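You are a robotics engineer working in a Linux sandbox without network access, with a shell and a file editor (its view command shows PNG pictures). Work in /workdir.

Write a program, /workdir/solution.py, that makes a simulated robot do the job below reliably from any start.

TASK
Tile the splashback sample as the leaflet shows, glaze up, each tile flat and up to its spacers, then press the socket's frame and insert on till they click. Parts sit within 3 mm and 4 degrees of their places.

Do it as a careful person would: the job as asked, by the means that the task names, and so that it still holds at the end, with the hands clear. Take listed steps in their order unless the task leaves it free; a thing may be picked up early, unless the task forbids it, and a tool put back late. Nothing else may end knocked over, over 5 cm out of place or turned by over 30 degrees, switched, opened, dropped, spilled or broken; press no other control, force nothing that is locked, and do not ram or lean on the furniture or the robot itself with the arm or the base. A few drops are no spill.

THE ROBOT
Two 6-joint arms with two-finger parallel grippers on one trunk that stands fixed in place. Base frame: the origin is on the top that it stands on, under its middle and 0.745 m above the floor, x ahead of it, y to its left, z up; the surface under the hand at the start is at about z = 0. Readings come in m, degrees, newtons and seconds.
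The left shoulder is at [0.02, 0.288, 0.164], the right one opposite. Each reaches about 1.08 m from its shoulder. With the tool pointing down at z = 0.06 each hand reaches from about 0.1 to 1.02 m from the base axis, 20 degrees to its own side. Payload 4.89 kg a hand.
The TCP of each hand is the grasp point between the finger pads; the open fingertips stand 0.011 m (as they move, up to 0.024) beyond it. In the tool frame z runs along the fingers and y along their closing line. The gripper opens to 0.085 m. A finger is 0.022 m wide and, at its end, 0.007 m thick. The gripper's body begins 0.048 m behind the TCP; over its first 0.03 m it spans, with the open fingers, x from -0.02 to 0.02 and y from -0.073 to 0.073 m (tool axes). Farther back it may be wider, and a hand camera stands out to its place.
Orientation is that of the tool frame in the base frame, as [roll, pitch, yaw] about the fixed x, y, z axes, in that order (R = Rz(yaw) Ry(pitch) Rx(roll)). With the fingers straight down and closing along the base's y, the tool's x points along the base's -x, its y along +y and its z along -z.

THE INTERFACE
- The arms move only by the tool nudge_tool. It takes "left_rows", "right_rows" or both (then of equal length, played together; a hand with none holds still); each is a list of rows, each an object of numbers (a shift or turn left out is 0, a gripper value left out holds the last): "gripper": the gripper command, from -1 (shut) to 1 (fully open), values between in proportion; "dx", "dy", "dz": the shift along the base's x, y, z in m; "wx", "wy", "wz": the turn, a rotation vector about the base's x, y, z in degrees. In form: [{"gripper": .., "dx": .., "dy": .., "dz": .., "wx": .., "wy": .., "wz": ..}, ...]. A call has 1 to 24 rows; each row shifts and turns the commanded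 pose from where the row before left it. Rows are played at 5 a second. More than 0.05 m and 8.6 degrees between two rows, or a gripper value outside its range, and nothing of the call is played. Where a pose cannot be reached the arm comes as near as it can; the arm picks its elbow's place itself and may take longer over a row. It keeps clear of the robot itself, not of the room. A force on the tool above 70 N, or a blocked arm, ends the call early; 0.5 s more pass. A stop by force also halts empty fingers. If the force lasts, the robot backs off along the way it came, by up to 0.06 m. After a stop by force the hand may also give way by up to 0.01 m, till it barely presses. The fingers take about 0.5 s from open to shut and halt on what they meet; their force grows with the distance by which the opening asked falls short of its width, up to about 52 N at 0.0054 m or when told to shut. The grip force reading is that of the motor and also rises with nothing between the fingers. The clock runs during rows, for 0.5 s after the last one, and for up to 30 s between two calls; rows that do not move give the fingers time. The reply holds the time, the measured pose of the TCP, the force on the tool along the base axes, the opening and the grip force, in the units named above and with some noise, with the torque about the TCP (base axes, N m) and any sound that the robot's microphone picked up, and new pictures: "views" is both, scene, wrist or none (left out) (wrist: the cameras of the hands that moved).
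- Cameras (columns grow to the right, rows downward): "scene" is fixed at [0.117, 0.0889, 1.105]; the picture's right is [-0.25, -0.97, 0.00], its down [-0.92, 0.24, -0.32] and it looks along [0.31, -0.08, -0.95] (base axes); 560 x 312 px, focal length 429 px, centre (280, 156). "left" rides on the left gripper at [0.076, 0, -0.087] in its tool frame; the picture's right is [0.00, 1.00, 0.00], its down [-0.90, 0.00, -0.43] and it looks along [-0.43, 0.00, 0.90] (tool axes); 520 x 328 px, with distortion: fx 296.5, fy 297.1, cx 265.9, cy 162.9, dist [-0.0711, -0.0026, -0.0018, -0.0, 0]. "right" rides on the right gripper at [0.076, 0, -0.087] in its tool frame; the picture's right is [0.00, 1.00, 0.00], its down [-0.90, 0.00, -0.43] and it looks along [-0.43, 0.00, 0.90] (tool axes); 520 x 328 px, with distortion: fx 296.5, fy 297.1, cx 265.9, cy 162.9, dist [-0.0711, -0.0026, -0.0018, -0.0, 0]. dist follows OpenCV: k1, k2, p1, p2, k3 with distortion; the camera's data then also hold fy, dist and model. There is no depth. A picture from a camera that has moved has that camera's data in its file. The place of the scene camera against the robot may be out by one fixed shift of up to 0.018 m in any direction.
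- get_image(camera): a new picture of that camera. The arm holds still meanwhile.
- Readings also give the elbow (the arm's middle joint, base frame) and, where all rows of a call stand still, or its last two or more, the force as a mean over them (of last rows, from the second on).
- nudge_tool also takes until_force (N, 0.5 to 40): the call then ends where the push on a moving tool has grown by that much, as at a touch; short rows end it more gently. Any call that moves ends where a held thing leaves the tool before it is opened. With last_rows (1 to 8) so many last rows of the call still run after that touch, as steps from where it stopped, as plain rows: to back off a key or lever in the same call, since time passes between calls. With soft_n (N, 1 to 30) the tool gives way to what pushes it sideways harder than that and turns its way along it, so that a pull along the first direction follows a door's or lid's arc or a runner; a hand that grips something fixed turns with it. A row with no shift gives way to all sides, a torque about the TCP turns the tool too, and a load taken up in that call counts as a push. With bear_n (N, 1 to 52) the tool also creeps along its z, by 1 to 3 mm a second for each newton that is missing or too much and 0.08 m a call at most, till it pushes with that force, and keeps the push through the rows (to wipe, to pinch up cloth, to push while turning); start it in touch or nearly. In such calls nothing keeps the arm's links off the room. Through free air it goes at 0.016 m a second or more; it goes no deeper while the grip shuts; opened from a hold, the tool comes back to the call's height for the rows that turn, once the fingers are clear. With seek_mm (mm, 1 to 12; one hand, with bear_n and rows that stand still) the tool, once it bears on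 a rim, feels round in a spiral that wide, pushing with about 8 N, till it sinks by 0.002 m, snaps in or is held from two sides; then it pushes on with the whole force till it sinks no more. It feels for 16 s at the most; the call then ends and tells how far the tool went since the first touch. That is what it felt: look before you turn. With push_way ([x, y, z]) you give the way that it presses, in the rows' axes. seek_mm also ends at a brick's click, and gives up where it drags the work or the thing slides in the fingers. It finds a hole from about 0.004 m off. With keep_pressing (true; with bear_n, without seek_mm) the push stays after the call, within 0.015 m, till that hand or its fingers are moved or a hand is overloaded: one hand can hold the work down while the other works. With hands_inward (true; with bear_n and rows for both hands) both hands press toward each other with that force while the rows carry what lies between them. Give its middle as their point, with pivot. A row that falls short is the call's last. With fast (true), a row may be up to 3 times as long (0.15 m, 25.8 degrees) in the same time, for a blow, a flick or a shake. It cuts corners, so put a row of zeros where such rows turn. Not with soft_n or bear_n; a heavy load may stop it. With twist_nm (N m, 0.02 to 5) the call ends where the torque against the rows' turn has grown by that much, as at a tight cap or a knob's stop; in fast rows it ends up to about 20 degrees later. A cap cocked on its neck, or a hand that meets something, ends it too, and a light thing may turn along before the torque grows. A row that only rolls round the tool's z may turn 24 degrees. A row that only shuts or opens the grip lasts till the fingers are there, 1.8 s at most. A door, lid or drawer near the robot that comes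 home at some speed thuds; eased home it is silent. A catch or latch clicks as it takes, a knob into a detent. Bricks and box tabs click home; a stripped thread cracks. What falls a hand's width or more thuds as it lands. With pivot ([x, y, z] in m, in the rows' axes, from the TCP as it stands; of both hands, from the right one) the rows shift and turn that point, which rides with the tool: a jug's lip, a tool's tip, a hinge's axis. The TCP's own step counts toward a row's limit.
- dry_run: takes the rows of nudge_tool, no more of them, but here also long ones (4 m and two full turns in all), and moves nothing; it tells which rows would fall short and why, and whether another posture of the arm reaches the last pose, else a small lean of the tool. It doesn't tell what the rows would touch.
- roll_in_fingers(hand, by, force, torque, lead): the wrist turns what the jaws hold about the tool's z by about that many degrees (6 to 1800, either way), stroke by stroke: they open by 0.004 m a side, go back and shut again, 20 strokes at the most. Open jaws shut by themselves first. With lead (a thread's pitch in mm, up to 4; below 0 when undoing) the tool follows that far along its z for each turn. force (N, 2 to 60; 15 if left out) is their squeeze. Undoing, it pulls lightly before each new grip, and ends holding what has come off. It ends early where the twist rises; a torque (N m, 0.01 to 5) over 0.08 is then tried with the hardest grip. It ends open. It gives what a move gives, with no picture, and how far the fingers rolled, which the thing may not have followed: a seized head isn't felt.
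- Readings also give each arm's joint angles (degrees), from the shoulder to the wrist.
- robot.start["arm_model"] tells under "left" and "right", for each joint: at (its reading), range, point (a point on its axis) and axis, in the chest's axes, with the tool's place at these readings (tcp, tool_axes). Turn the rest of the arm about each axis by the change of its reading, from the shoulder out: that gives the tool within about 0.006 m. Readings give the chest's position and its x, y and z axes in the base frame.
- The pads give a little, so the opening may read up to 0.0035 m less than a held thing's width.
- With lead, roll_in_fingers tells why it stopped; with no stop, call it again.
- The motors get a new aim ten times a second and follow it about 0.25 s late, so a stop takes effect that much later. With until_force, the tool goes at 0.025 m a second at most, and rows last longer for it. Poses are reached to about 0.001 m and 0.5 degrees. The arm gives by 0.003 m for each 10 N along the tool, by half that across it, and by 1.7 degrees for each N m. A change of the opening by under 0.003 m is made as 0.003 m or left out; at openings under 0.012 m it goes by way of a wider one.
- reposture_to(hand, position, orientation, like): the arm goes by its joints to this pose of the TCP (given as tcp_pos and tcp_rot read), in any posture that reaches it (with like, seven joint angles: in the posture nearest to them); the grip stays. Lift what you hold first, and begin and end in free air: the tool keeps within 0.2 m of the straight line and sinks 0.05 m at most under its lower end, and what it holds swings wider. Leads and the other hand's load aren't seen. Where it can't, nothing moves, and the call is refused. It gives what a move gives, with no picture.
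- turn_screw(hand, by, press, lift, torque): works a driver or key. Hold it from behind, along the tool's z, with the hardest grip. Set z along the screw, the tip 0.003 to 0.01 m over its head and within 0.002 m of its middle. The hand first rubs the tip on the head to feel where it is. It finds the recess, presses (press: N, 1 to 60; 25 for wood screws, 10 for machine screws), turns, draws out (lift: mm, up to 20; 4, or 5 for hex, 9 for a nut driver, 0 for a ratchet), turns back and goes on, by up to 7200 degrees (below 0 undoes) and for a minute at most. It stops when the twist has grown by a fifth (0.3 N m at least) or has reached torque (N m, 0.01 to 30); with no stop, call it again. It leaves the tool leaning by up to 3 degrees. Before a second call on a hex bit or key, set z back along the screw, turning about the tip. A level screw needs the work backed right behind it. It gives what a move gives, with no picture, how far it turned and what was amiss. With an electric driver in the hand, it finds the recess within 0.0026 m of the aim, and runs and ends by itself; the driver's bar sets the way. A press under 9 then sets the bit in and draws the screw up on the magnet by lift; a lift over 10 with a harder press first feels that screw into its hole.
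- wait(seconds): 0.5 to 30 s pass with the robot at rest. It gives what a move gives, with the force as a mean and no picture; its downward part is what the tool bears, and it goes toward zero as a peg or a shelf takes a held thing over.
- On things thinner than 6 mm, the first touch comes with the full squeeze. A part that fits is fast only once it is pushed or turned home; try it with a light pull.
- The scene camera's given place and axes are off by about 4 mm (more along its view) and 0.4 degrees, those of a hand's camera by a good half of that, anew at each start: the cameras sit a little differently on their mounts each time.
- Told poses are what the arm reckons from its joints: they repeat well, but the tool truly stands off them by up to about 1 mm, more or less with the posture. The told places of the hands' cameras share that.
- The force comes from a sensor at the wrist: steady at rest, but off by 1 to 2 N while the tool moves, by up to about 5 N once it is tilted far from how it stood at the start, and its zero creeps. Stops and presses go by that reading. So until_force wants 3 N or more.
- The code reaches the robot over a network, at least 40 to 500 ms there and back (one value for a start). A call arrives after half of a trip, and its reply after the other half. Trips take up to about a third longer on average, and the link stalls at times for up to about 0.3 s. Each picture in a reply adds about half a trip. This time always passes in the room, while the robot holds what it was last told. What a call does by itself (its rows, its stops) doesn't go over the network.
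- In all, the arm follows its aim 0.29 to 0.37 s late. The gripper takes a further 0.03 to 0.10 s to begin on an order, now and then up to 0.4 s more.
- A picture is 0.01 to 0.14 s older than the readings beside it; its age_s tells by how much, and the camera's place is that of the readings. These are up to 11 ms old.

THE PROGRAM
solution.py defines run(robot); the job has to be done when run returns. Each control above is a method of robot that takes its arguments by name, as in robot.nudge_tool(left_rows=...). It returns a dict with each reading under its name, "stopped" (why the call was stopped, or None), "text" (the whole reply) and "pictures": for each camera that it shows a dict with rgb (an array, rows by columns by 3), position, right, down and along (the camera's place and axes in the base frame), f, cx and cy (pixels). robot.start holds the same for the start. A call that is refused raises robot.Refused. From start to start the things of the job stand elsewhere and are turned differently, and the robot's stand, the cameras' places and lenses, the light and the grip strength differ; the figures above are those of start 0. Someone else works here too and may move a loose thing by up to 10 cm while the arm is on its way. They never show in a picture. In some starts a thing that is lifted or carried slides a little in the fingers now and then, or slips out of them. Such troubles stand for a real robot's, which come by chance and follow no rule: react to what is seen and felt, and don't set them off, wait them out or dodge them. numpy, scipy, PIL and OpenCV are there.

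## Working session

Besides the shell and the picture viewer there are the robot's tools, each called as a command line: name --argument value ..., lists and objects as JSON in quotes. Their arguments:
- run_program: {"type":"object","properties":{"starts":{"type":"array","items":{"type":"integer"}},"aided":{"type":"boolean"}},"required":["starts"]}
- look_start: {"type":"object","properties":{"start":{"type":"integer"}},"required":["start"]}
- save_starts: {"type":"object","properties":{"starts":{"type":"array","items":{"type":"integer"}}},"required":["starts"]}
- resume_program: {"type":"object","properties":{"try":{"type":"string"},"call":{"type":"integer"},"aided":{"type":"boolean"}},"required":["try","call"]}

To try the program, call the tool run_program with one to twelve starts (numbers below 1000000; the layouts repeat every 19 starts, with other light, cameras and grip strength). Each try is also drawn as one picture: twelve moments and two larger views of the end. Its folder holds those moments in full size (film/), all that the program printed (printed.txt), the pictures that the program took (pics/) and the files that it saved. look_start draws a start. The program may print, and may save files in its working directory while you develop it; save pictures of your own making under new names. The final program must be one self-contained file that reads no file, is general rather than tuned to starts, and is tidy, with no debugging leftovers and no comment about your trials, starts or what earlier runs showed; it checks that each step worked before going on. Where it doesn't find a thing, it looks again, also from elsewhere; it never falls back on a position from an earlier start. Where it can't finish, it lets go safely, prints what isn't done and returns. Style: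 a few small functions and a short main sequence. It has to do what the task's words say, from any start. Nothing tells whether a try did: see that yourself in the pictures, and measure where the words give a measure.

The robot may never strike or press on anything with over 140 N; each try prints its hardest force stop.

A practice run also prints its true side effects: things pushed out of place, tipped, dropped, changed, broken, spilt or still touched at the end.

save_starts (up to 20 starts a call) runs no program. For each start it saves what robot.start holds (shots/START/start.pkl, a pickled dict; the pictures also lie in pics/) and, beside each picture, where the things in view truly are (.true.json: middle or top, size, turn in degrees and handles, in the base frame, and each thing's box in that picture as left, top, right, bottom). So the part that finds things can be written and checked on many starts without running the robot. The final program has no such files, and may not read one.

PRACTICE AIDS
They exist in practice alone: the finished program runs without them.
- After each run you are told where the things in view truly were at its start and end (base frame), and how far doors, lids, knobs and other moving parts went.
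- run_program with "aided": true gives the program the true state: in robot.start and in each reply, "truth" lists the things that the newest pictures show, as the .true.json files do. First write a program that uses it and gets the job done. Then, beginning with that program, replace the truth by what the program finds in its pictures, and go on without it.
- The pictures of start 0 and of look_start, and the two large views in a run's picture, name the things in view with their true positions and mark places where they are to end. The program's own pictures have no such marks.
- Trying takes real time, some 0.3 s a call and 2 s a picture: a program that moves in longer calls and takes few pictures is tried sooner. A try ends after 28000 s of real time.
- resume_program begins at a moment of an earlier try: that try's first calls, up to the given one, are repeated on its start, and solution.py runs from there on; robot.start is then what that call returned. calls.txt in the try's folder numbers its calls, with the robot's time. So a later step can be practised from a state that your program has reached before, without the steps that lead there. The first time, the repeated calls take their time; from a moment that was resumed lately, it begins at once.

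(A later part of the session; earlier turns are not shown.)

View /workdir/v/s0.png

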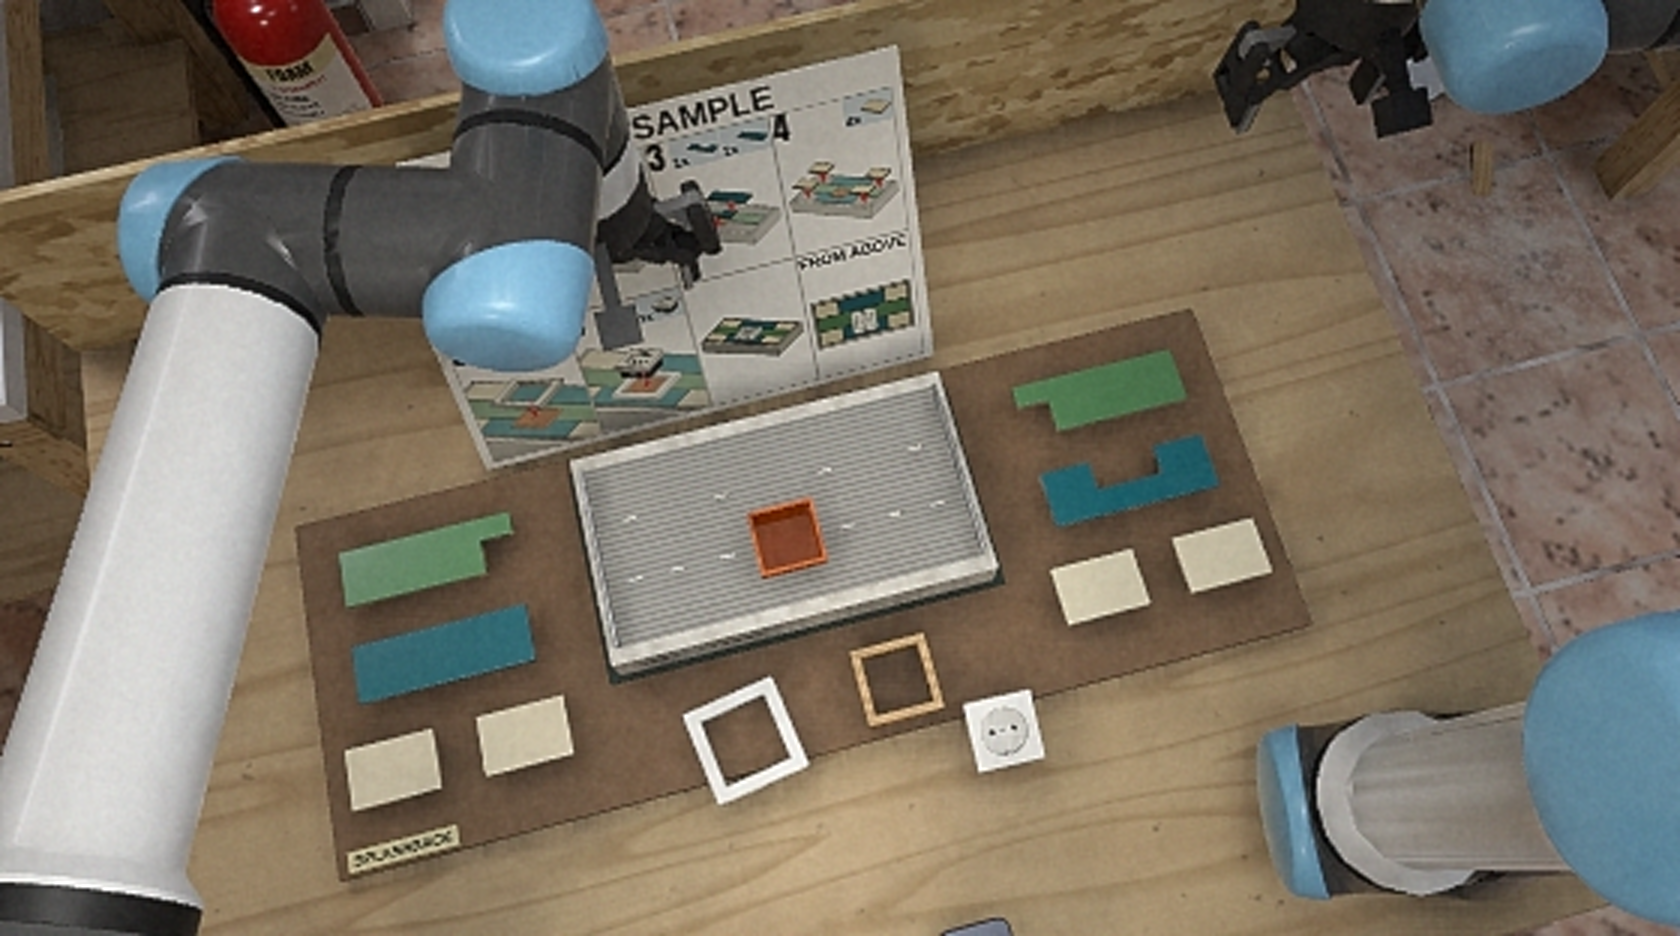

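View /workdir/v/m0.png

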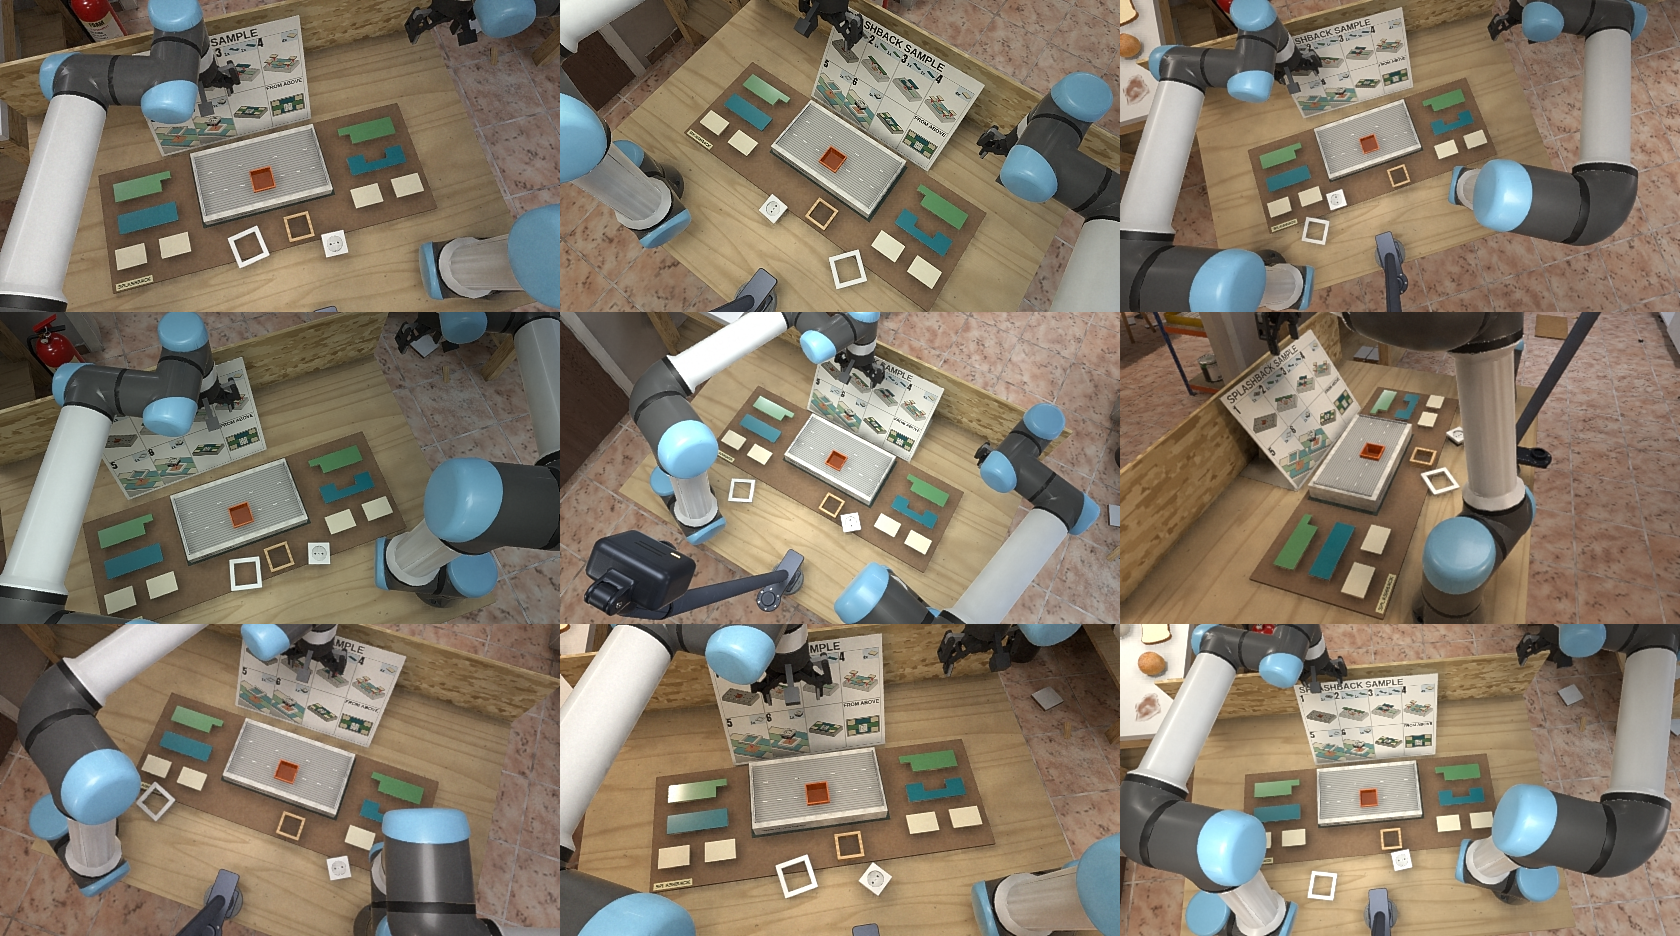

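View /workdir/v/m1.png

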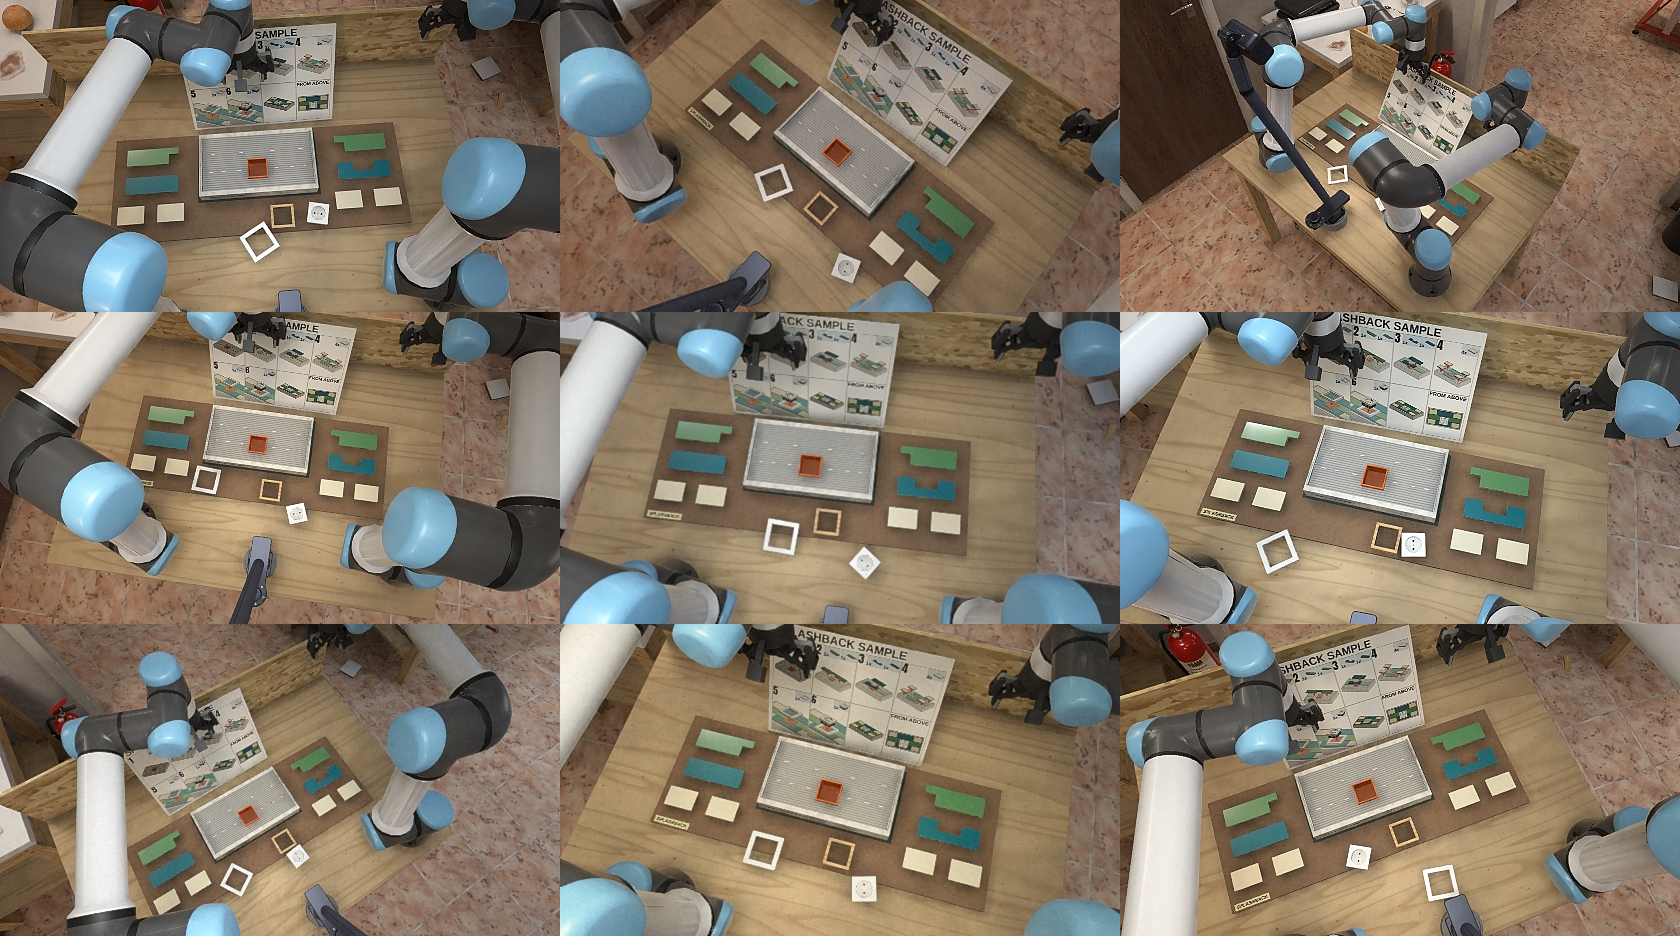

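```bash
cd /workdir; python3 -c "
import json,pickle
names=['sample wall block','tiling kit board','left corner cut tile','notched tile','socket frame','socket insert','splashback leaflet']
for n in names:
  print(n)
  for i in range(20):
    T=json.load(open(f'shots/{i}/pics/000_scene.true.json'))['things']
    for t in T:
        if t['name']==n: print('  ',i,t['centre'],t['size'],t['yaw'],t['tilt'],t['foot_top_z'],{k:v for k,v in t.items() if k not in ('name','centre','size','yaw','tilt','foot_top_z','box')})
s=set()
for i in range(20):
    d=pickle.load(open(f'shots/{i}/start.pkl','rb'))
    print(i,d['left_tcp_pos'],d['left_tcp_rot'],d['right_tcp_pos'],d['right_tcp_rot'],d['chest position'],d['pictures']['scene']['position'],d['pictures']['scene']['f'],d['pictures']['left']['f'],d['pictures']['left']['rgb'].shape, d['arm_model']['left']['point'][0])
    for c in ('scene','left','right'):
      s|={t['name'] for t in json.load(open(f'shots/{i}/pics/000_{c}.true.json'))['things']}
print(s)
"
```

```text
sample wall block
   0 [0.428, 0.06, 0.04] [0.33, 0.184, 0.057] -90.0 0 [0.011, 0.068] {}
   1 [0.428, 0.06, 0.04] [0.33, 0.184, 0.057] -90.0 0 [0.011, 0.068] {}
   2 [0.395, -0.034, 0.04] [0.33, 0.184, 0.057] -87.0 0 [0.011, 0.068] {}
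   3 [0.406, 0.025, 0.04] [0.33, 0.184, 0.057] -90.0 0 [0.011, 0.068] {}
   4 [0.428, 0.06, 0.04] [0.33, 0.184, 0.057] -90.0 0 [0.011, 0.068] {}
   5 [0.378, 0.06, 0.04] [0.33, 0.184, 0.057] -90.0 0 [0.011, 0.068] {}
   6 [0.403, -0.048, 0.04] [0.33, 0.184, 0.057] -91.0 0 [0.011, 0.068] {}
   7 [0.428, 0.06, 0.04] [0.33, 0.184, 0.057] -90.0 0 [0.011, 0.068] {}
   8 [0.378, 0.01, 0.04] [0.33, 0.184, 0.057] -90.0 0 [0.011, 0.068] {}
   9 [0.428, 0.06, 0.04] [0.33, 0.184, 0.057] -90.0 0 [0.011, 0.068] {}
   10 [0.412, 0.043, 0.04] [0.33, 0.184, 0.057] -91.0 0 [0.011, 0.068] {}
   11 [0.378, 0.01, 0.04] [0.33, 0.184, 0.057] -90.0 0 [0.011, 0.068] {}
   12 [0.378, 0.06, 0.04] [0.33, 0.184, 0.057] -90.0 0 [0.011, 0.068] {}
   13 [0.428, 0.11, 0.04] [0.33, 0.184, 0.057] -90.0 0 [0.011, 0.068] {}
   14 [0.413, 0.049, 0.04] [0.33, 0.184, 0.057] -92.0 0 [0.011, 0.068] {}
   15 [0.406, 0.042, 0.04] [0.33, 0.184, 0.057] -91.0 0 [0.011, 0.068] {}
   16 [0.424, 0.107, 0.04] [0.33, 0.184, 0.057] -90.0 0 [0.011, 0.068] {}
   17 [0.428, 0.11, 0.04] [0.33, 0.184, 0.057] -90.0 0 [0.011, 0.068] {}
   18 [0.419, 0.054, 0.04] [0.33, 0.184, 0.057] -91.0 0 [0.011, 0.068] {}
   19 [0.428, 0.06, 0.04] [0.33, 0.184, 0.057] -90.0 0 [0.011, 0.068] {}
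tiling kit board
   0 [0.385, 0.06, 0.016] [0.84, 0.31, 0.031] -90.0 0 [0.0, 0.031] {}
   1 [0.385, 0.06, 0.016] [0.84, 0.31, 0.031] -90.0 0 [0.0, 0.031] {}
   2 [0.352, -0.036, 0.016] [0.84, 0.31, 0.031] -87.0 0 [0.0, 0.031] {}
   3 [0.363, 0.024, 0.016] [0.84, 0.31, 0.031] -90.0 0 [0.0, 0.031] {}
   4 [0.385, 0.06, 0.016] [0.84, 0.31, 0.031] -90.0 0 [0.0, 0.031] {}
   5 [0.335, 0.06, 0.016] [0.84, 0.31, 0.031] -90.0 0 [0.0, 0.031] {}
   6 [0.36, -0.047, 0.016] [0.84, 0.31, 0.031] -91.0 0 [0.0, 0.031] {}
   7 [0.385, 0.06, 0.016] [0.84, 0.31, 0.031] -90.0 0 [0.0, 0.031] {}
   8 [0.335, 0.01, 0.016] [0.84, 0.31, 0.031] -90.0 0 [0.0, 0.031] {}
   9 [0.385, 0.06, 0.016] [0.84, 0.31, 0.031] -90.0 0 [0.0, 0.031] {}
   10 [0.369, 0.044, 0.016] [0.84, 0.31, 0.031] -91.0 0 [0.0, 0.031] {}
   11 [0.335, 0.01, 0.016] [0.84, 0.31, 0.031] -90.0 0 [0.0, 0.031] {}
   12 [0.335, 0.06, 0.016] [0.84, 0.31, 0.031] -90.0 0 [0.0, 0.031] {}
   13 [0.385, 0.11, 0.016] [0.84, 0.31, 0.031] -90.0 0 [0.0, 0.031] {}
   14 [0.37, 0.05, 0.016] [0.84, 0.31, 0.031] -92.0 0 [0.0, 0.031] {}
   15 [0.363, 0.043, 0.016] [0.84, 0.31, 0.031] -91.0 0 [0.0, 0.031] {}
   16 [0.381, 0.107, 0.016] [0.84, 0.31, 0.031] -90.0 0 [0.0, 0.031] {}
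   17 [0.385, 0.11, 0.016] [0.84, 0.31, 0.031] -90.0 0 [0.0, 0.031] {}
   18 [0.376, 0.055, 0.016] [0.84, 0.31, 0.031] -91.0 0 [0.0, 0.031] {}
   19 [0.385, 0.06, 0.016] [0.84, 0.31, 0.031] -90.0 0 [0.0, 0.031] {}
left corner cut tile
   0 [0.475, 0.365, 0.02] [0.15, 0.05, 0.008] -90.0 0 [0.016, 0.024] {}
   1 [0.475, 0.365, 0.02] [0.15, 0.05, 0.008] -90.0 0 [0.016, 0.024] {}
   2 [0.428, 0.272, 0.02] [0.15, 0.05, 0.008] -87.0 0 [0.016, 0.024] {}
   3 [0.45, 0.33, 0.02] [0.15, 0.05, 0.008] -90.0 0 [0.016, 0.024] {}
   4 [0.475, 0.365, 0.02] [0.15, 0.05, 0.008] -90.0 0 [0.016, 0.024] {}
   5 [0.425, 0.365, 0.02] [0.15, 0.05, 0.008] -90.0 0 [0.016, 0.024] {}
   6 [0.455, 0.256, 0.02] [0.15, 0.05, 0.008] -91.0 0 [0.016, 0.024] {}
   7 [0.475, 0.365, 0.02] [0.15, 0.05, 0.008] -90.0 0 [0.016, 0.024] {}
   8 [0.425, 0.315, 0.02] [0.15, 0.05, 0.008] -90.0 0 [0.016, 0.024] {}
   9 [0.475, 0.365, 0.02] [0.15, 0.05, 0.008] -90.0 0 [0.016, 0.024] {}
   10 [0.466, 0.347, 0.02] [0.15, 0.05, 0.008] -91.0 0 [0.016, 0.024] {}
   11 [0.425, 0.315, 0.02] [0.15, 0.05, 0.008] -90.0 0 [0.016, 0.024] {}
   12 [0.425, 0.365, 0.02] [0.15, 0.05, 0.008] -90.0 0 [0.016, 0.024] {}
   13 [0.475, 0.415, 0.02] [0.15, 0.05, 0.008] -90.0 0 [0.016, 0.024] {}
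   14 [0.468, 0.353, 0.02] [0.15, 0.05, 0.008] -92.0 0 [0.016, 0.024] {}
   15 [0.456, 0.347, 0.02] [0.15, 0.05, 0.008] -91.0 0 [0.016, 0.024] {}
   16 [0.472, 0.412, 0.02] [0.15, 0.05, 0.008] -90.0 0 [0.016, 0.024] {}
   17 [0.475, 0.415, 0.02] [0.15, 0.05, 0.008] -90.0 0 [0.016, 0.024] {}
   18 [0.471, 0.358, 0.02] [0.15, 0.05, 0.008] -91.0 0 [0.016, 0.024] {}
   19 [0.475, 0.365, 0.02] [0.15, 0.05, 0.008] -90.0 0 [0.016, 0.024] {}
notched tile
   0 [0.39, -0.245, 0.02] [0.15, 0.05, 0.008] -90.0 0 [0.016, 0.024] {}
   1 [0.39, -0.245, 0.02] [0.15, 0.05, 0.008] -90.0 0 [0.016, 0.024] {}
   2 [0.371, -0.341, 0.02] [0.15, 0.05, 0.008] -87.0 0 [0.016, 0.024] {}
   3 [0.37, -0.281, 0.02] [0.15, 0.05, 0.008] -90.0 0 [0.016, 0.024] {}
   4 [0.39, -0.245, 0.02] [0.15, 0.05, 0.008] -90.0 0 [0.016, 0.024] {}
   5 [0.34, -0.245, 0.02] [0.15, 0.05, 0.008] -90.0 0 [0.016, 0.024] {}
   6 [0.36, -0.352, 0.02] [0.15, 0.05, 0.008] -91.0 0 [0.016, 0.024] {}
   7 [0.39, -0.245, 0.02] [0.15, 0.05, 0.008] -90.0 0 [0.016, 0.024] {}
   8 [0.34, -0.295, 0.02] [0.15, 0.05, 0.008] -90.0 0 [0.016, 0.024] {}
   9 [0.39, -0.245, 0.02] [0.15, 0.05, 0.008] -90.0 0 [0.016, 0.024] {}
   10 [0.367, -0.261, 0.02] [0.15, 0.05, 0.008] -91.0 0 [0.016, 0.024] {}
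   11 [0.34, -0.295, 0.02] [0.15, 0.05, 0.008] -90.0 0 [0.016, 0.024] {}
   12 [0.34, -0.245, 0.02] [0.15, 0.05, 0.008] -90.0 0 [0.016, 0.024] {}
   13 [0.39, -0.195, 0.02] [0.15, 0.05, 0.008] -90.0 0 [0.016, 0.024] {}
   14 [0.367, -0.255, 0.02] [0.15, 0.05, 0.008] -92.0 0 [0.016, 0.024] {}
   15 [0.364, -0.262, 0.02] [0.15, 0.05, 0.008] -91.0 0 [0.016, 0.024] {}
   16 [0.384, -0.198, 0.02] [0.15, 0.05, 0.008] -90.0 0 [0.016, 0.024] {}
   17 [0.39, -0.195, 0.02] [0.15, 0.05, 0.008] -90.0 0 [0.016, 0.024] {}
   18 [0.377, -0.25, 0.02] [0.15, 0.05, 0.008] -91.0 0 [0.016, 0.024] {}
   19 [0.39, -0.245, 0.02] [0.15, 0.05, 0.008] -90.0 0 [0.016, 0.024] {}
socket frame
   0 [0.256, 0.134, 0.014] [0.081, 0.081, 0.01] -80.0 0 [0.009, 0.019] {}
   1 [0.197, -0.138, 0.011] [0.081, 0.081, 0.01] 51.0 6 [0.0, 0.021] {}
   2 [0.144, 0.223, 0.01] [0.081, 0.081, 0.01] 63.0 5 [0.0, 0.02] {}
   3 [0.238, 0.06, 0.014] [0.081, 0.081, 0.01] 167.0 0 [0.009, 0.019] {}
   4 [0.168, 0.293, 0.005] [0.081, 0.081, 0.01] -64.0 0 [0.0, 0.01] {}
   5 [0.156, 0.069, 0.011] [0.081, 0.081, 0.01] 42.0 6 [0.0, 0.023] {}
   6 [0.19, 0.279, 0.012] [0.081, 0.081, 0.01] 158.0 7 [0.0, 0.023] {}
   7 [0.219, 0.134, 0.012] [0.081, 0.081, 0.01] 12.0 9 [0.0, 0.025] {}
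   8 [0.1, 0.176, 0.005] [0.081, 0.081, 0.01] 79.0 0 [0.0, 0.01] {}
   9 [0.208, 0.068, 0.011] [0.081, 0.081, 0.01] 119.0 7 [0.0, 0.023] {}
   10 [0.228, 0.129, 0.014] [0.081, 0.081, 0.01] -118.0 0 [0.009, 0.019] {}
   11 [0.156, 0.143, 0.011] [0.081, 0.081, 0.01] -131.0 6 [0.0, 0.023] {}
   12 [0.228, 0.21, 0.014] [0.081, 0.081, 0.01] 87.0 0 [0.009, 0.019] {}
   13 [0.222, 0.163, 0.013] [0.081, 0.081, 0.01] 87.0 10 [0.0, 0.025] {}
   14 [0.175, 0.247, 0.01] [0.081, 0.081, 0.01] 126.0 5 [0.0, 0.02] {}
   15 [0.227, 0.182, 0.014] [0.081, 0.081, 0.01] -58.0 0 [0.009, 0.019] {}
   16 [0.23, 0.227, 0.014] [0.081, 0.081, 0.01] 0.0 0 [0.009, 0.019] {}
   17 [0.117, 0.005, 0.005] [0.081, 0.081, 0.01] -100.0 0 [0.0, 0.01] {}
   18 [0.221, 0.172, 0.014] [0.081, 0.081, 0.01] 60.0 9 [0.0, 0.027] {}
   19 [0.256, 0.134, 0.014] [0.081, 0.081, 0.01] -80.0 0 [0.009, 0.019] {}
socket insert
   0 [0.211, -0.074, 0.019] [0.056, 0.056, 0.029] -92.0 14 [-0.002, 0.04] {}
   1 [0.208, 0.112, 0.019] [0.056, 0.056, 0.029] 175.0 14 [-0.002, 0.04] {}
   2 [0.223, 0.124, 0.024] [0.056, 0.056, 0.029] -178.0 0 [0.009, 0.038] {}
   3 [0.222, -0.139, 0.024] [0.056, 0.056, 0.029] -109.0 0 [0.009, 0.038] {}
   4 [0.25, -0.084, 0.024] [0.056, 0.056, 0.029] -140.0 0 [0.009, 0.038] {}
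   5 [0.142, -0.134, 0.015] [0.056, 0.056, 0.029] 53.0 0 [0.0, 0.029] {}
   6 [0.18, -0.263, 0.02] [0.056, 0.056, 0.029] -61.0 11 [-0.002, 0.041] {}
   7 [0.182, -0.048, 0.015] [0.056, 0.056, 0.029] -46.0 0 [0.0, 0.029] {}
   8 [0.154, -0.077, 0.019] [0.056, 0.056, 0.029] 97.0 12 [-0.001, 0.039] {}
   9 [0.27, -0.098, 0.024] [0.056, 0.056, 0.029] 78.0 0 [0.009, 0.038] {}
   10 [0.183, -0.156, 0.019] [0.056, 0.056, 0.029] 18.0 13 [-0.002, 0.04] {}
   11 [0.175, -0.104, 0.023] [0.056, 0.056, 0.029] -115.0 18 [-0.003, 0.048] {}
   12 [0.162, -0.09, 0.02] [0.056, 0.056, 0.029] 110.0 12 [-0.002, 0.042] {}
   13 [0.181, -0.055, 0.015] [0.056, 0.056, 0.029] 54.0 0 [0.0, 0.029] {}
   14 [0.248, -0.072, 0.024] [0.056, 0.056, 0.029] -169.0 0 [0.009, 0.038] {}
   15 [0.184, -0.028, 0.019] [0.056, 0.056, 0.029] -174.0 13 [-0.002, 0.039] {}
   16 [0.204, -0.03, 0.02] [0.056, 0.056, 0.029] -165.0 12 [-0.002, 0.041] {}
   17 [0.25, 0.182, 0.024] [0.056, 0.056, 0.029] -29.0 0 [0.009, 0.038] {}
   18 [0.194, -0.038, 0.015] [0.056, 0.056, 0.029] 179.0 0 [0.0, 0.029] {}
   19 [0.211, -0.074, 0.019] [0.056, 0.056, 0.029] -92.0 14 [-0.002, 0.04] {}
splashback leaflet
   0 [0.649, 0.097, 0.133] [0.42, 0.193, 0.265] -89.0 0 [0.0, 0.265] {}
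   1 [0.647, 0.043, 0.133] [0.42, 0.193, 0.265] -90.0 0 [0.0, 0.265] {}
   2 [0.643, -0.04, 0.133] [0.42, 0.193, 0.265] -90.0 0 [0.0, 0.265] {}
   3 [0.646, 0.108, 0.133] [0.42, 0.193, 0.265] -87.0 0 [0.0, 0.265] {}
   4 [0.643, 0.06, 0.133] [0.42, 0.193, 0.265] -90.0 0 [0.0, 0.265] {}
   5 [0.604, -0.003, 0.133] [0.42, 0.193, 0.265] -93.0 0 [0.0, 0.265] {}
   6 [0.64, -0.038, 0.133] [0.42, 0.193, 0.265] -90.0 0 [0.0, 0.265] {}
   7 [0.648, 0.066, 0.133] [0.42, 0.193, 0.265] -89.0 0 [0.0, 0.265] {}
   8 [0.6, -0.02, 0.133] [0.42, 0.193, 0.265] -90.0 0 [0.0, 0.265] {}
   9 [0.659, 0.036, 0.133] [0.42, 0.193, 0.265] -89.0 0 [0.0, 0.265] {}
   10 [0.653, 0.017, 0.133] [0.42, 0.193, 0.265] -90.0 0 [0.0, 0.265] {}
   11 [0.607, 0.037, 0.133] [0.42, 0.193, 0.265] -91.0 0 [0.0, 0.265] {}
   12 [0.608, 0.031, 0.133] [0.42, 0.193, 0.265] -91.0 0 [0.0, 0.265] {}
   13 [0.647, 0.142, 0.133] [0.42, 0.193, 0.265] -90.0 0 [0.0, 0.265] {}
   14 [0.649, 0.058, 0.133] [0.42, 0.193, 0.265] -91.0 0 [0.0, 0.265] {}
   15 [0.648, 0.072, 0.133] [0.42, 0.193, 0.265] -89.0 0 [0.0, 0.265] {}
   16 [0.643, 0.11, 0.133] [0.42, 0.193, 0.265] -90.0 0 [0.0, 0.265] {}
   17 [0.653, 0.085, 0.133] [0.42, 0.193, 0.265] -90.0 0 [0.0, 0.265] {}
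   18 [0.65, 0.049, 0.133] [0.42, 0.193, 0.265] -91.0 0 [0.0, 0.265] {}
   19 [0.649, 0.097, 0.133] [0.42, 0.193, 0.265] -89.0 0 [0.0, 0.265] {}
0 [0.5448, 0.1336, 0.2916] [180.0, 0.0, -179.9] [0.5544, -0.3671, 0.3138] [-179.8, 0.1, -179.9] [-0.0, 0.0, 0.164] [0.117  0.0889 1.105 ] 428.6 296.5 (328, 520, 3) [0.06, 0.42, 0.0]
1 [0.538, 0.1596, 0.367] [-180.0, 0.0, 180.0] [0.5388, -0.2928, 0.2771] [-179.9, 0.1, 179.9] [-0.0001, -0.0001, 0.1638] [ 0.0954 -0.1843  1.0321] 383.3 296.5 (328, 520, 3) [0.06, 0.42, 0.0]
2 [0.5536, 0.0902, 0.2995] [180.0, 0.0, -179.9] [0.5078, -0.5091, 0.3068] [-179.9, 0.1, -179.9] [0.0002, 0.0, 0.1642] [ 0.104  -0.061   1.1113] 316.7 296.5 (328, 520, 3) [0.06, 0.42, 0.0]
3 [0.5607, 0.0199, 0.3162] [-180.0, 0.0, -179.9] [0.5911, -0.5207, 0.2859] [-180.0, 0.1, -179.9] [0.0001, 0.0001, 0.1639] [0.0911 0.0215 1.1571] 421.5 296.5 (328, 520, 3) [0.06, 0.42, 0.0]
4 [0.5562, 0.0721, 0.3428] [-179.9, -0.1, -179.9] [0.4861, -0.3821, 0.34] [-179.8, 0.1, -179.9] [0.0001, 0.0, 0.1639] [-0.0612 -0.2218  1.3719] 428.6 296.5 (328, 520, 3) [0.06, 0.42, 0.0]
5 [0.5579, 0.0616, 0.3534] [-180.0, 0.0, 180.0] [0.6237, -0.4465, 0.3191] [179.9, -0.1, -180.0] [-0.0002, 0.0002, 0.1642] [0.0347 0.7901 0.7358] 371.1 296.5 (328, 520, 3) [0.06, 0.42, 0.0]
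6 [0.5594, -0.0432, 0.3167] [180.0, 0.0, -180.0] [0.3157, -0.7857, 0.3577] [-180.0, 0.0, -180.0] [0.0001, -0.0002, 0.1641] [ 0.054  -0.1409  1.1947] 428.6 296.5 (328, 520, 3) [0.06, 0.42, 0.0]
7 [0.4674, 0.0825, 0.3685] [-180.0, 0.0, 180.0] [0.4904, -0.2724, 0.366] [180.0, 0.0, -180.0] [-0.0, -0.0001, 0.1641] [-0.0585  0.0793  1.0146] 428.6 296.5 (328, 520, 3) [0.06, 0.42, 0.0]
8 [0.6395, 0.1002, 0.2902] [-179.9, 0.0, -180.0] [0.5988, -0.4777, 0.3741] [-180.0, 0.1, 180.0] [0.0001, 0.0002, 0.1639] [ 0.0493 -0.057   1.1385] 346.5 296.5 (328, 520, 3) [0.06, 0.42, 0.0]
9 [0.5562, 0.0733, 0.2901] [180.0, 0.0, 180.0] [0.6505, -0.4328, 0.2832] [-180.0, 0.0, -180.0] [0.0002, 0.0, 0.1639] [0.0298 0.016  1.1156] 399.5 296.5 (328, 520, 3) [0.06, 0.42, 0.0]
10 [0.5908, 0.1395, 0.2807] [-180.0, 0.1, -179.9] [0.5936, -0.3807, 0.3685] [-179.9, 0.0, -179.9] [-0.0001, -0.0003, 0.164] [ 0.1115 -0.2011  1.1066] 428.6 296.5 (328, 520, 3) [0.06, 0.42, 0.0]
11 [0.5559, 0.0741, 0.321] [-179.9, -0.1, -179.9] [0.4712, -0.3847, 0.3319] [-179.8, 0.1, -179.9] [0.0, 0.0001, 0.1639] [-0.5029 -0.742   1.4259] 428.6 296.5 (328, 520, 3) [0.06, 0.42, 0.0]
12 [0.5557, 0.0757, 0.3144] [180.0, 0.0, -180.0] [0.5912, -0.3503, 0.302] [180.0, 0.0, -179.9] [-0.0, -0.0, 0.1639] [ 0.0581 -0.0653  1.1006] 344.9 296.5 (328, 520, 3) [0.06, 0.42, 0.0]
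13 [0.5295, 0.1859, 0.3481] [180.0, 0.0, -179.9] [0.585, -0.3056, 0.3665] [-180.0, 0.0, 180.0] [0.0002, 0.0001, 0.1641] [ 0.096  -0.0083  1.1095] 428.6 296.5 (328, 520, 3) [0.06, 0.42, 0.0]
14 [0.5365, 0.1644, 0.2741] [180.0, 0.0, -179.9] [0.4969, -0.3698, 0.3125] [-180.0, 0.0, -180.0] [0.0, 0.0, 0.1641] [ 0.0159 -0.0881  1.049 ] 428.6 296.5 (328, 520, 3) [0.06, 0.42, 0.0]
15 [0.5561, 0.0757, 0.354] [-180.0, 0.0, -180.0] [0.6521, -0.4353, 0.3082] [180.0, 0.0, 180.0] [-0.0001, 0.0001, 0.1639] [0.0817 0.1019 1.1387] 326.6 296.5 (328, 520, 3) [0.06, 0.42, 0.0]
16 [0.5143, 0.2243, 0.3721] [-180.0, 0.0, 179.9] [0.6152, -0.2462, 0.2651] [180.0, 0.0, -180.0] [0.0001, -0.0001, 0.1641] [ 0.081  -0.0078  1.047 ] 428.6 296.5 (328, 520, 3) [0.06, 0.42, 0.0]
17 [0.5176, 0.2161, 0.2735] [-180.0, 0.0, -180.0] [0.5272, -0.1914, 0.3504] [179.9, -0.1, -180.0] [0.0001, 0.0002, 0.1642] [0.0867 0.1269 1.059 ] 391.0 296.5 (328, 520, 3) [0.06, 0.42, 0.0]
18 [0.5404, 0.1511, 0.3408] [180.0, 0.1, 180.0] [0.5459, -0.4051, 0.301] [-179.9, 0.0, -179.9] [0.0001, -0.0001, 0.164] [0.1133 0.0351 1.1187] 428.6 296.5 (328, 520, 3) [0.06, 0.42, 0.0]
19 [0.5936, 0.1322, 0.3126] [-180.0, 0.0, -180.0] [0.5101, -0.3811, 0.3517] [180.0, -0.1, -179.9] [-0.0001, -0.0001, 0.1641] [ 0.0121 -0.1072  1.0464] 428.6 296.5 (328, 520, 3) [0.06, 0.42, 0.0]
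{'right corner cut tile', 'socket insert', 'left corner cut tile', 'splashback leaflet', 'whole tile', 'tiling kit board', 'half tile', 'notched tile', 'sample wall block', 'socket frame'}
```

look_start --start 1

```text
time: 0.0
left_tcp_pos: [0.538, 0.1596, 0.367]
left_tcp_rot: [-180.0, 0.0, 180.0]
left_force: [0.0, 0.0, 0.0]
left_moment: [0.0, 0.0, 0.0]
left_finger_gap: 0.0853
left_grasp_force: 0.2
left_joint angles: [14.3, 4.9, 0.0, 82.0, 86.9, 90.0, 14.3]
left_elbow: [0.0931, 0.4041, 0.5872]
right_tcp_pos: [0.5388, -0.2928, 0.2771]
right_tcp_rot: [-179.9, 0.1, 179.9]
right_force: [0.0, 0.0, 0.0]
right_moment: [0.0, 0.0, 0.0]
right_finger_gap: 0.0853
right_grasp_force: 0.1
right_joint angles: [-0.8, -1.3, 0.0, 101.5, 100.4, 90.1, -0.7]
right_elbow: [0.0509, -0.413, 0.589]
chest position: [-0.0001, -0.0001, 0.1638]
chest axes: [[1.0, 0.0, 0.0], [0.0, 1.0, 0.0], [0.0, 0.0, 1.0]]
pictures: runs/002_start1/pics/000_scene.png, runs/002_start1/pics/000_right.png, runs/002_start1/pics/000_left.png
```

View /workdir/runs/002_start1/pics/000_scene.png

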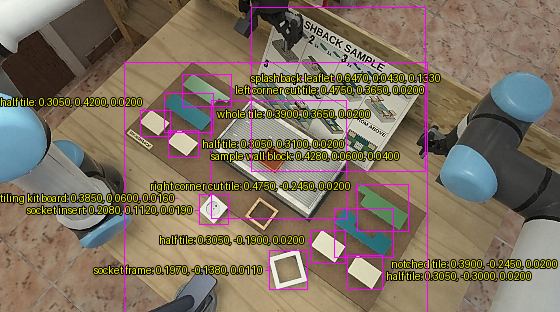

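```bash
cd /workdir; cat > lib0.py <<'EOF'
import numpy as np, pickle
from scipy.spatial.transform import Rotation as Rot
def down(yaw=0., tilt=0.):
    # yaw 0: camera on the -x side, looking to +x ; tilt>0: fingers lean toward the camera's view direction
    return Rot.from_euler('z', yaw, degrees=True)*Rot.from_euler('y', -tilt, degrees=True)*Rot.from_euler('xyz',[180,0,180],degrees=True)
class Arm:
    def __init__(s, robot, side):
        s.robot=robot; s.side=side; s.r=robot.start; s.sync()
    def sync(s):
        s.p=np.array(s.r[s.side+'_tcp_pos']); s.R=Rot.from_euler('xyz', s.r[s.side+'_tcp_rot'], degrees=True)
    def get(s,k): return np.array(s.r[s.side+'_'+k])
    def show(s,tag=''):
        print(tag, s.side, 't',s.r['time'], *[f"{k}={s.r[s.side+'_'+k]}" for k in ('tcp_pos','tcp_rot','force','moment','finger_gap','grasp_force')], 'STOP' if s.r['stopped'] else '', s.r['stopped'] or '', {k:v for k,v in s.r.items() if not k.startswith(('left_','right_','chest')) and k not in('time','text','pictures','stopped','truth','arm_model')})
    def rows(s, rows, **kw):
        s.r=s.robot.nudge_tool(**{s.side+'_rows':rows}, **kw); return s.r
    def move(s,p=None,R=None,g=None,step=0.04,hold=0,**kw):
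        p=s.p if p is None else np.array(p,float); R=s.R if R is None else R
        d=p-s.p; w=(R*s.R.inv()).as_rotvec(degrees=True)
        n=max(1,int(np.ceil(max(np.linalg.norm(d)/step,np.linalg.norm(w)/8))))
        row=dict(zip(('dx','dy','dz','wx','wy','wz'),map(float,np.r_[d,w]/n)))
        if g is not None: row['gripper']=float(g)
        rows=[row]*n+[{'dx':0.}]*hold
        for i in range(0,len(rows),24):
            s.rows(rows[i:i+24],**kw)
            if s.r['stopped']:
                s.sync(); return False
        s.p=p; s.R=R
        return True
    def grip(s,g):
        s.rows([{'gripper':float(g)},{'dx':0.}])
    def pic(s,name=None):
        r=s.robot.get_image(camera=s.side)
        if name: pickle.dump(r,open(name+'.pkl','wb'))
        return r
EOF
cat lib0.py > solution.py; cat >> solution.py <<'EOF'
def run(robot):
    L=Arm(robot,'left'); R=Arm(robot,'right')
    L.move([0.45,0.1,0.30],down(0,15)); L.show(); print(L.r['text']); L.pic('leaf')
    for i,y in enumerate((0.2,0.0)):
        L.move([0.56,y,0.235],down(0,15)); L.show(); L.pic(f'leafT{i}')
    for i,y in enumerate((-0.05,0.05,0.15,0.25)):
        L.move([0.535,y,0.13],down(0,10)); L.show(); L.pic(f'leafB{i}')
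    L.move([0.38,0.06,0.22],down(0,-25)); L.show(); L.pic('wall')
    L.move([0.40,0.06,0.13],down(0,-10)); L.show(); L.pic('box')
    L.move([0.40,0.16,0.13],down(0,-10)); L.show(); L.pic('wallL')
    L.move([0.30,0.2,0.10],down(0,30)); L.show(); L.pic('side')
    L.move([0.256,0.134,0.08],down(0,0)); L.show(); L.pic('frame')
    L.move([0.26,0.365,0.07],down(0,30)); L.show(); L.pic('tileside')
    L.move([0.39,0.365,0.2],down(-90,0)); L.show(); print(L.r['left_joint angles']); L.pic('tiles')
    L.move([0.42,0.15,0.2],down(-90,0)); L.show(); print(L.r['left_joint angles']); L.pic('wall90')
    L.move([0.39,0.365,0.25],down(-90,0))
    R.move([0.25,-0.15,0.2],down(90,0)); R.show(); print(R.r['right_joint angles'])
    R.move([0.211,-0.074,0.09],down(90,0)); R.show(); R.pic('insert')
    R.move([0.211,-0.14,0.06],down(90,40)); R.show(); R.pic('insertside')
    r=robot.get_image(camera='scene'); print(r['text']); print(r.get('truth'))
EOF
```

```text
(no output)
```

run_program --starts '[0]' --aided true

```text
start 0: the program ran to its end; ended at 38 s after 37 calls; force stops 0; side effects: none; picture: runs/003_start0/film.png
truly, at the start (base frame, m): sample wall block middle [0.428, 0.06, 0.04], turned -90.0 degrees; left corner cut tile middle [0.475, 0.365, 0.02], turned -90.0 degrees; right corner cut tile middle [0.475, -0.245, 0.02], turned -90.0 degrees; whole tile middle [0.39, 0.365, 0.02], turned -90.0 degrees; notched tile middle [0.39, -0.245, 0.02], turned -90.0 degrees; half tile middle [0.305, 0.42, 0.02], turned -90.0 degrees; half tile middle [0.305, 0.31, 0.02], turned -90.0 degrees; half tile middle [0.305, -0.19, 0.02], turned -90.0 degrees; half tile middle [0.305, -0.3, 0.02], turned -90.0 degrees; socket frame middle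 [0.256, 0.134, 0.014], turned -80.0 degrees; socket insert middle [0.211, -0.074, 0.019], turned -92.0 degrees; splashback leaflet middle [0.649, 0.097, 0.133], turned -89.0 degrees; tiling kit board middle [0.385, 0.06, 0.016], turned -90.0 degrees
truly, at the end (base frame, m): sample wall block middle [0.428, 0.06, 0.04], turned -90.0 degrees; right corner cut tile middle [0.475, -0.245, 0.02], turned -90.0 degrees; whole tile middle [0.39, 0.365, 0.02], turned -90.0 degrees; notched tile middle [0.39, -0.245, 0.02], turned -90.0 degrees; half tile middle [0.305, 0.42, 0.02], turned -90.0 degrees; half tile middle [0.305, 0.31, 0.02], turned -90.0 degrees; half tile middle [0.305, -0.19, 0.02], turned -90.0 degrees; half tile middle [0.305, -0.3, 0.02], turned -90.0 degrees; socket frame middle [0.256, 0.134, 0.014], turned -80.0 degrees; socket insert middle [0.211, -0.074, 0.019], turned -92.0 degrees; tiling kit board middle [0.385, 0.06, 0.016], turned -90.0 degrees; splashback leaflet middle [0.649, 0.097, 0.133], turned -89.0 degrees
01, 0.0] finger_gap=0.0853 grasp_force=0.1   {"right joints allow a turn about the tool's z of": [230.0, -110.0]}
[31.1, -24.3, 0.0, 130.6, 106.2, 90.1, -58.8]
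 right t 35.3 tcp_pos=[0.2103, -0.0741, 0.0894] tcp_rot=[179.9, 0.0, -90.1] force=[0.0, -0.1, -0.2] moment=[0.02, -0.02, 0.0] finger_gap=0.0853 grasp_force=0.0   {"right joints allow a turn about the tool's z of": [220.0, -130.0]}
 right t 37.0 tcp_pos=[0.2102, -0.1166, 0.0701] tcp_rot=[179.9, 26.1, -90.0] force=[0.4, -0.4, -0.3] moment=[0.06, 0.07, 0.01] finger_gap=0.0853 grasp_force=0.1   {'right hand out of reach, approached as far as the arm can': "row 4 (row 4: the arm would meet the robot's body; short by 0.011 m and 6.0 degrees)", "right joints allow a turn about the tool's z of": [240.0, -100.0]}
taken
[{'name': 'sample wall block', 'centre': [0.428, 0.06, 0.04], 'size': [0.33, 0.184, 0.057], 'yaw': -90.0, 'tilt': 0, 'foot_top_z': [0.011, 0.068]}, {'name': 'right corner cut tile', 'centre': [0.475, -0.245, 0.02], 'size': [0.15, 0.05, 0.008], 'yaw': -90.0, 'tilt': 0, 'foot_top_z': [0.016, 0.024]}, {'name': 'whole tile', 'centre': [0.39, 0.365, 0.02], 'size': [0.15, 0.05, 0.008], 'yaw': -90.0, 'tilt': 0, 'foot_top_z': [0.016, 0.024]}, {'name': 'notched tile', 'centre': [0.39, -0.245, 0.02], 'size': [0.15, 0.05, 0.008], 'yaw': -90.0, 'tilt': 0, 'foot_top_z': [0.016, 0.024]}, {'name': 'half tile', 'centre': [0.305, 0.42, 0.02], 'size': [0.074, 0.05, 0.008], 'yaw': -90.0, 'tilt': 0, 'foot_top_z': [0.016, 0.024]}, {'name': 'half tile', 'centre': [0.305, 0.31, 0.02], 'size': [0.074, 0.05, 0.008], 'yaw': -90.0, 'tilt': 0, 'foot_top_z': [0.016, 0.024]}, {'name': 'half tile', 'centre': [0.305, -0.19, 0.02], 'size': [0.074, 0.05, 0.008], 'yaw': -90.0, 'tilt': 0, 'foot_top_z': [0.016, 0.024]}, {'name': 'half tile', 'centre': [0.305, -0.3, 0.02], 'size': [0.074, 0.05, 0.008], 'yaw': -90.0, 'tilt': 0, 'foot_top_z': [0.016, 0.024]}, {'name': 'socket frame', 'centre': [0.256, 0.134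, 0.014], 'size': [0.081, 0.081, 0.01], 'yaw': -80.0, 'tilt': 0, 'foot_top_z': [0.009, 0.019]}, {'name': 'socket insert', 'centre': [0.211, -0.074, 0.019], 'size': [0.056, 0.056, 0.029], 'yaw': -92.0, 'tilt': 14, 'foot_top_z': [-0.002, 0.04]}, {'name': 'tiling kit board', 'centre': [0.385, 0.06, 0.016], 'size': [0.84, 0.31, 0.031], 'yaw': -90.0, 'tilt': 0, 'foot_top_z': [0.0, 0.031]}, {'name': 'splashback leaflet', 'centre': [0.649, 0.097, 0.133], 'size': [0.42, 0.193, 0.265], 'yaw': -89.0, 'tilt': 0, 'foot_top_z': [0.0, 0.265]}]
```

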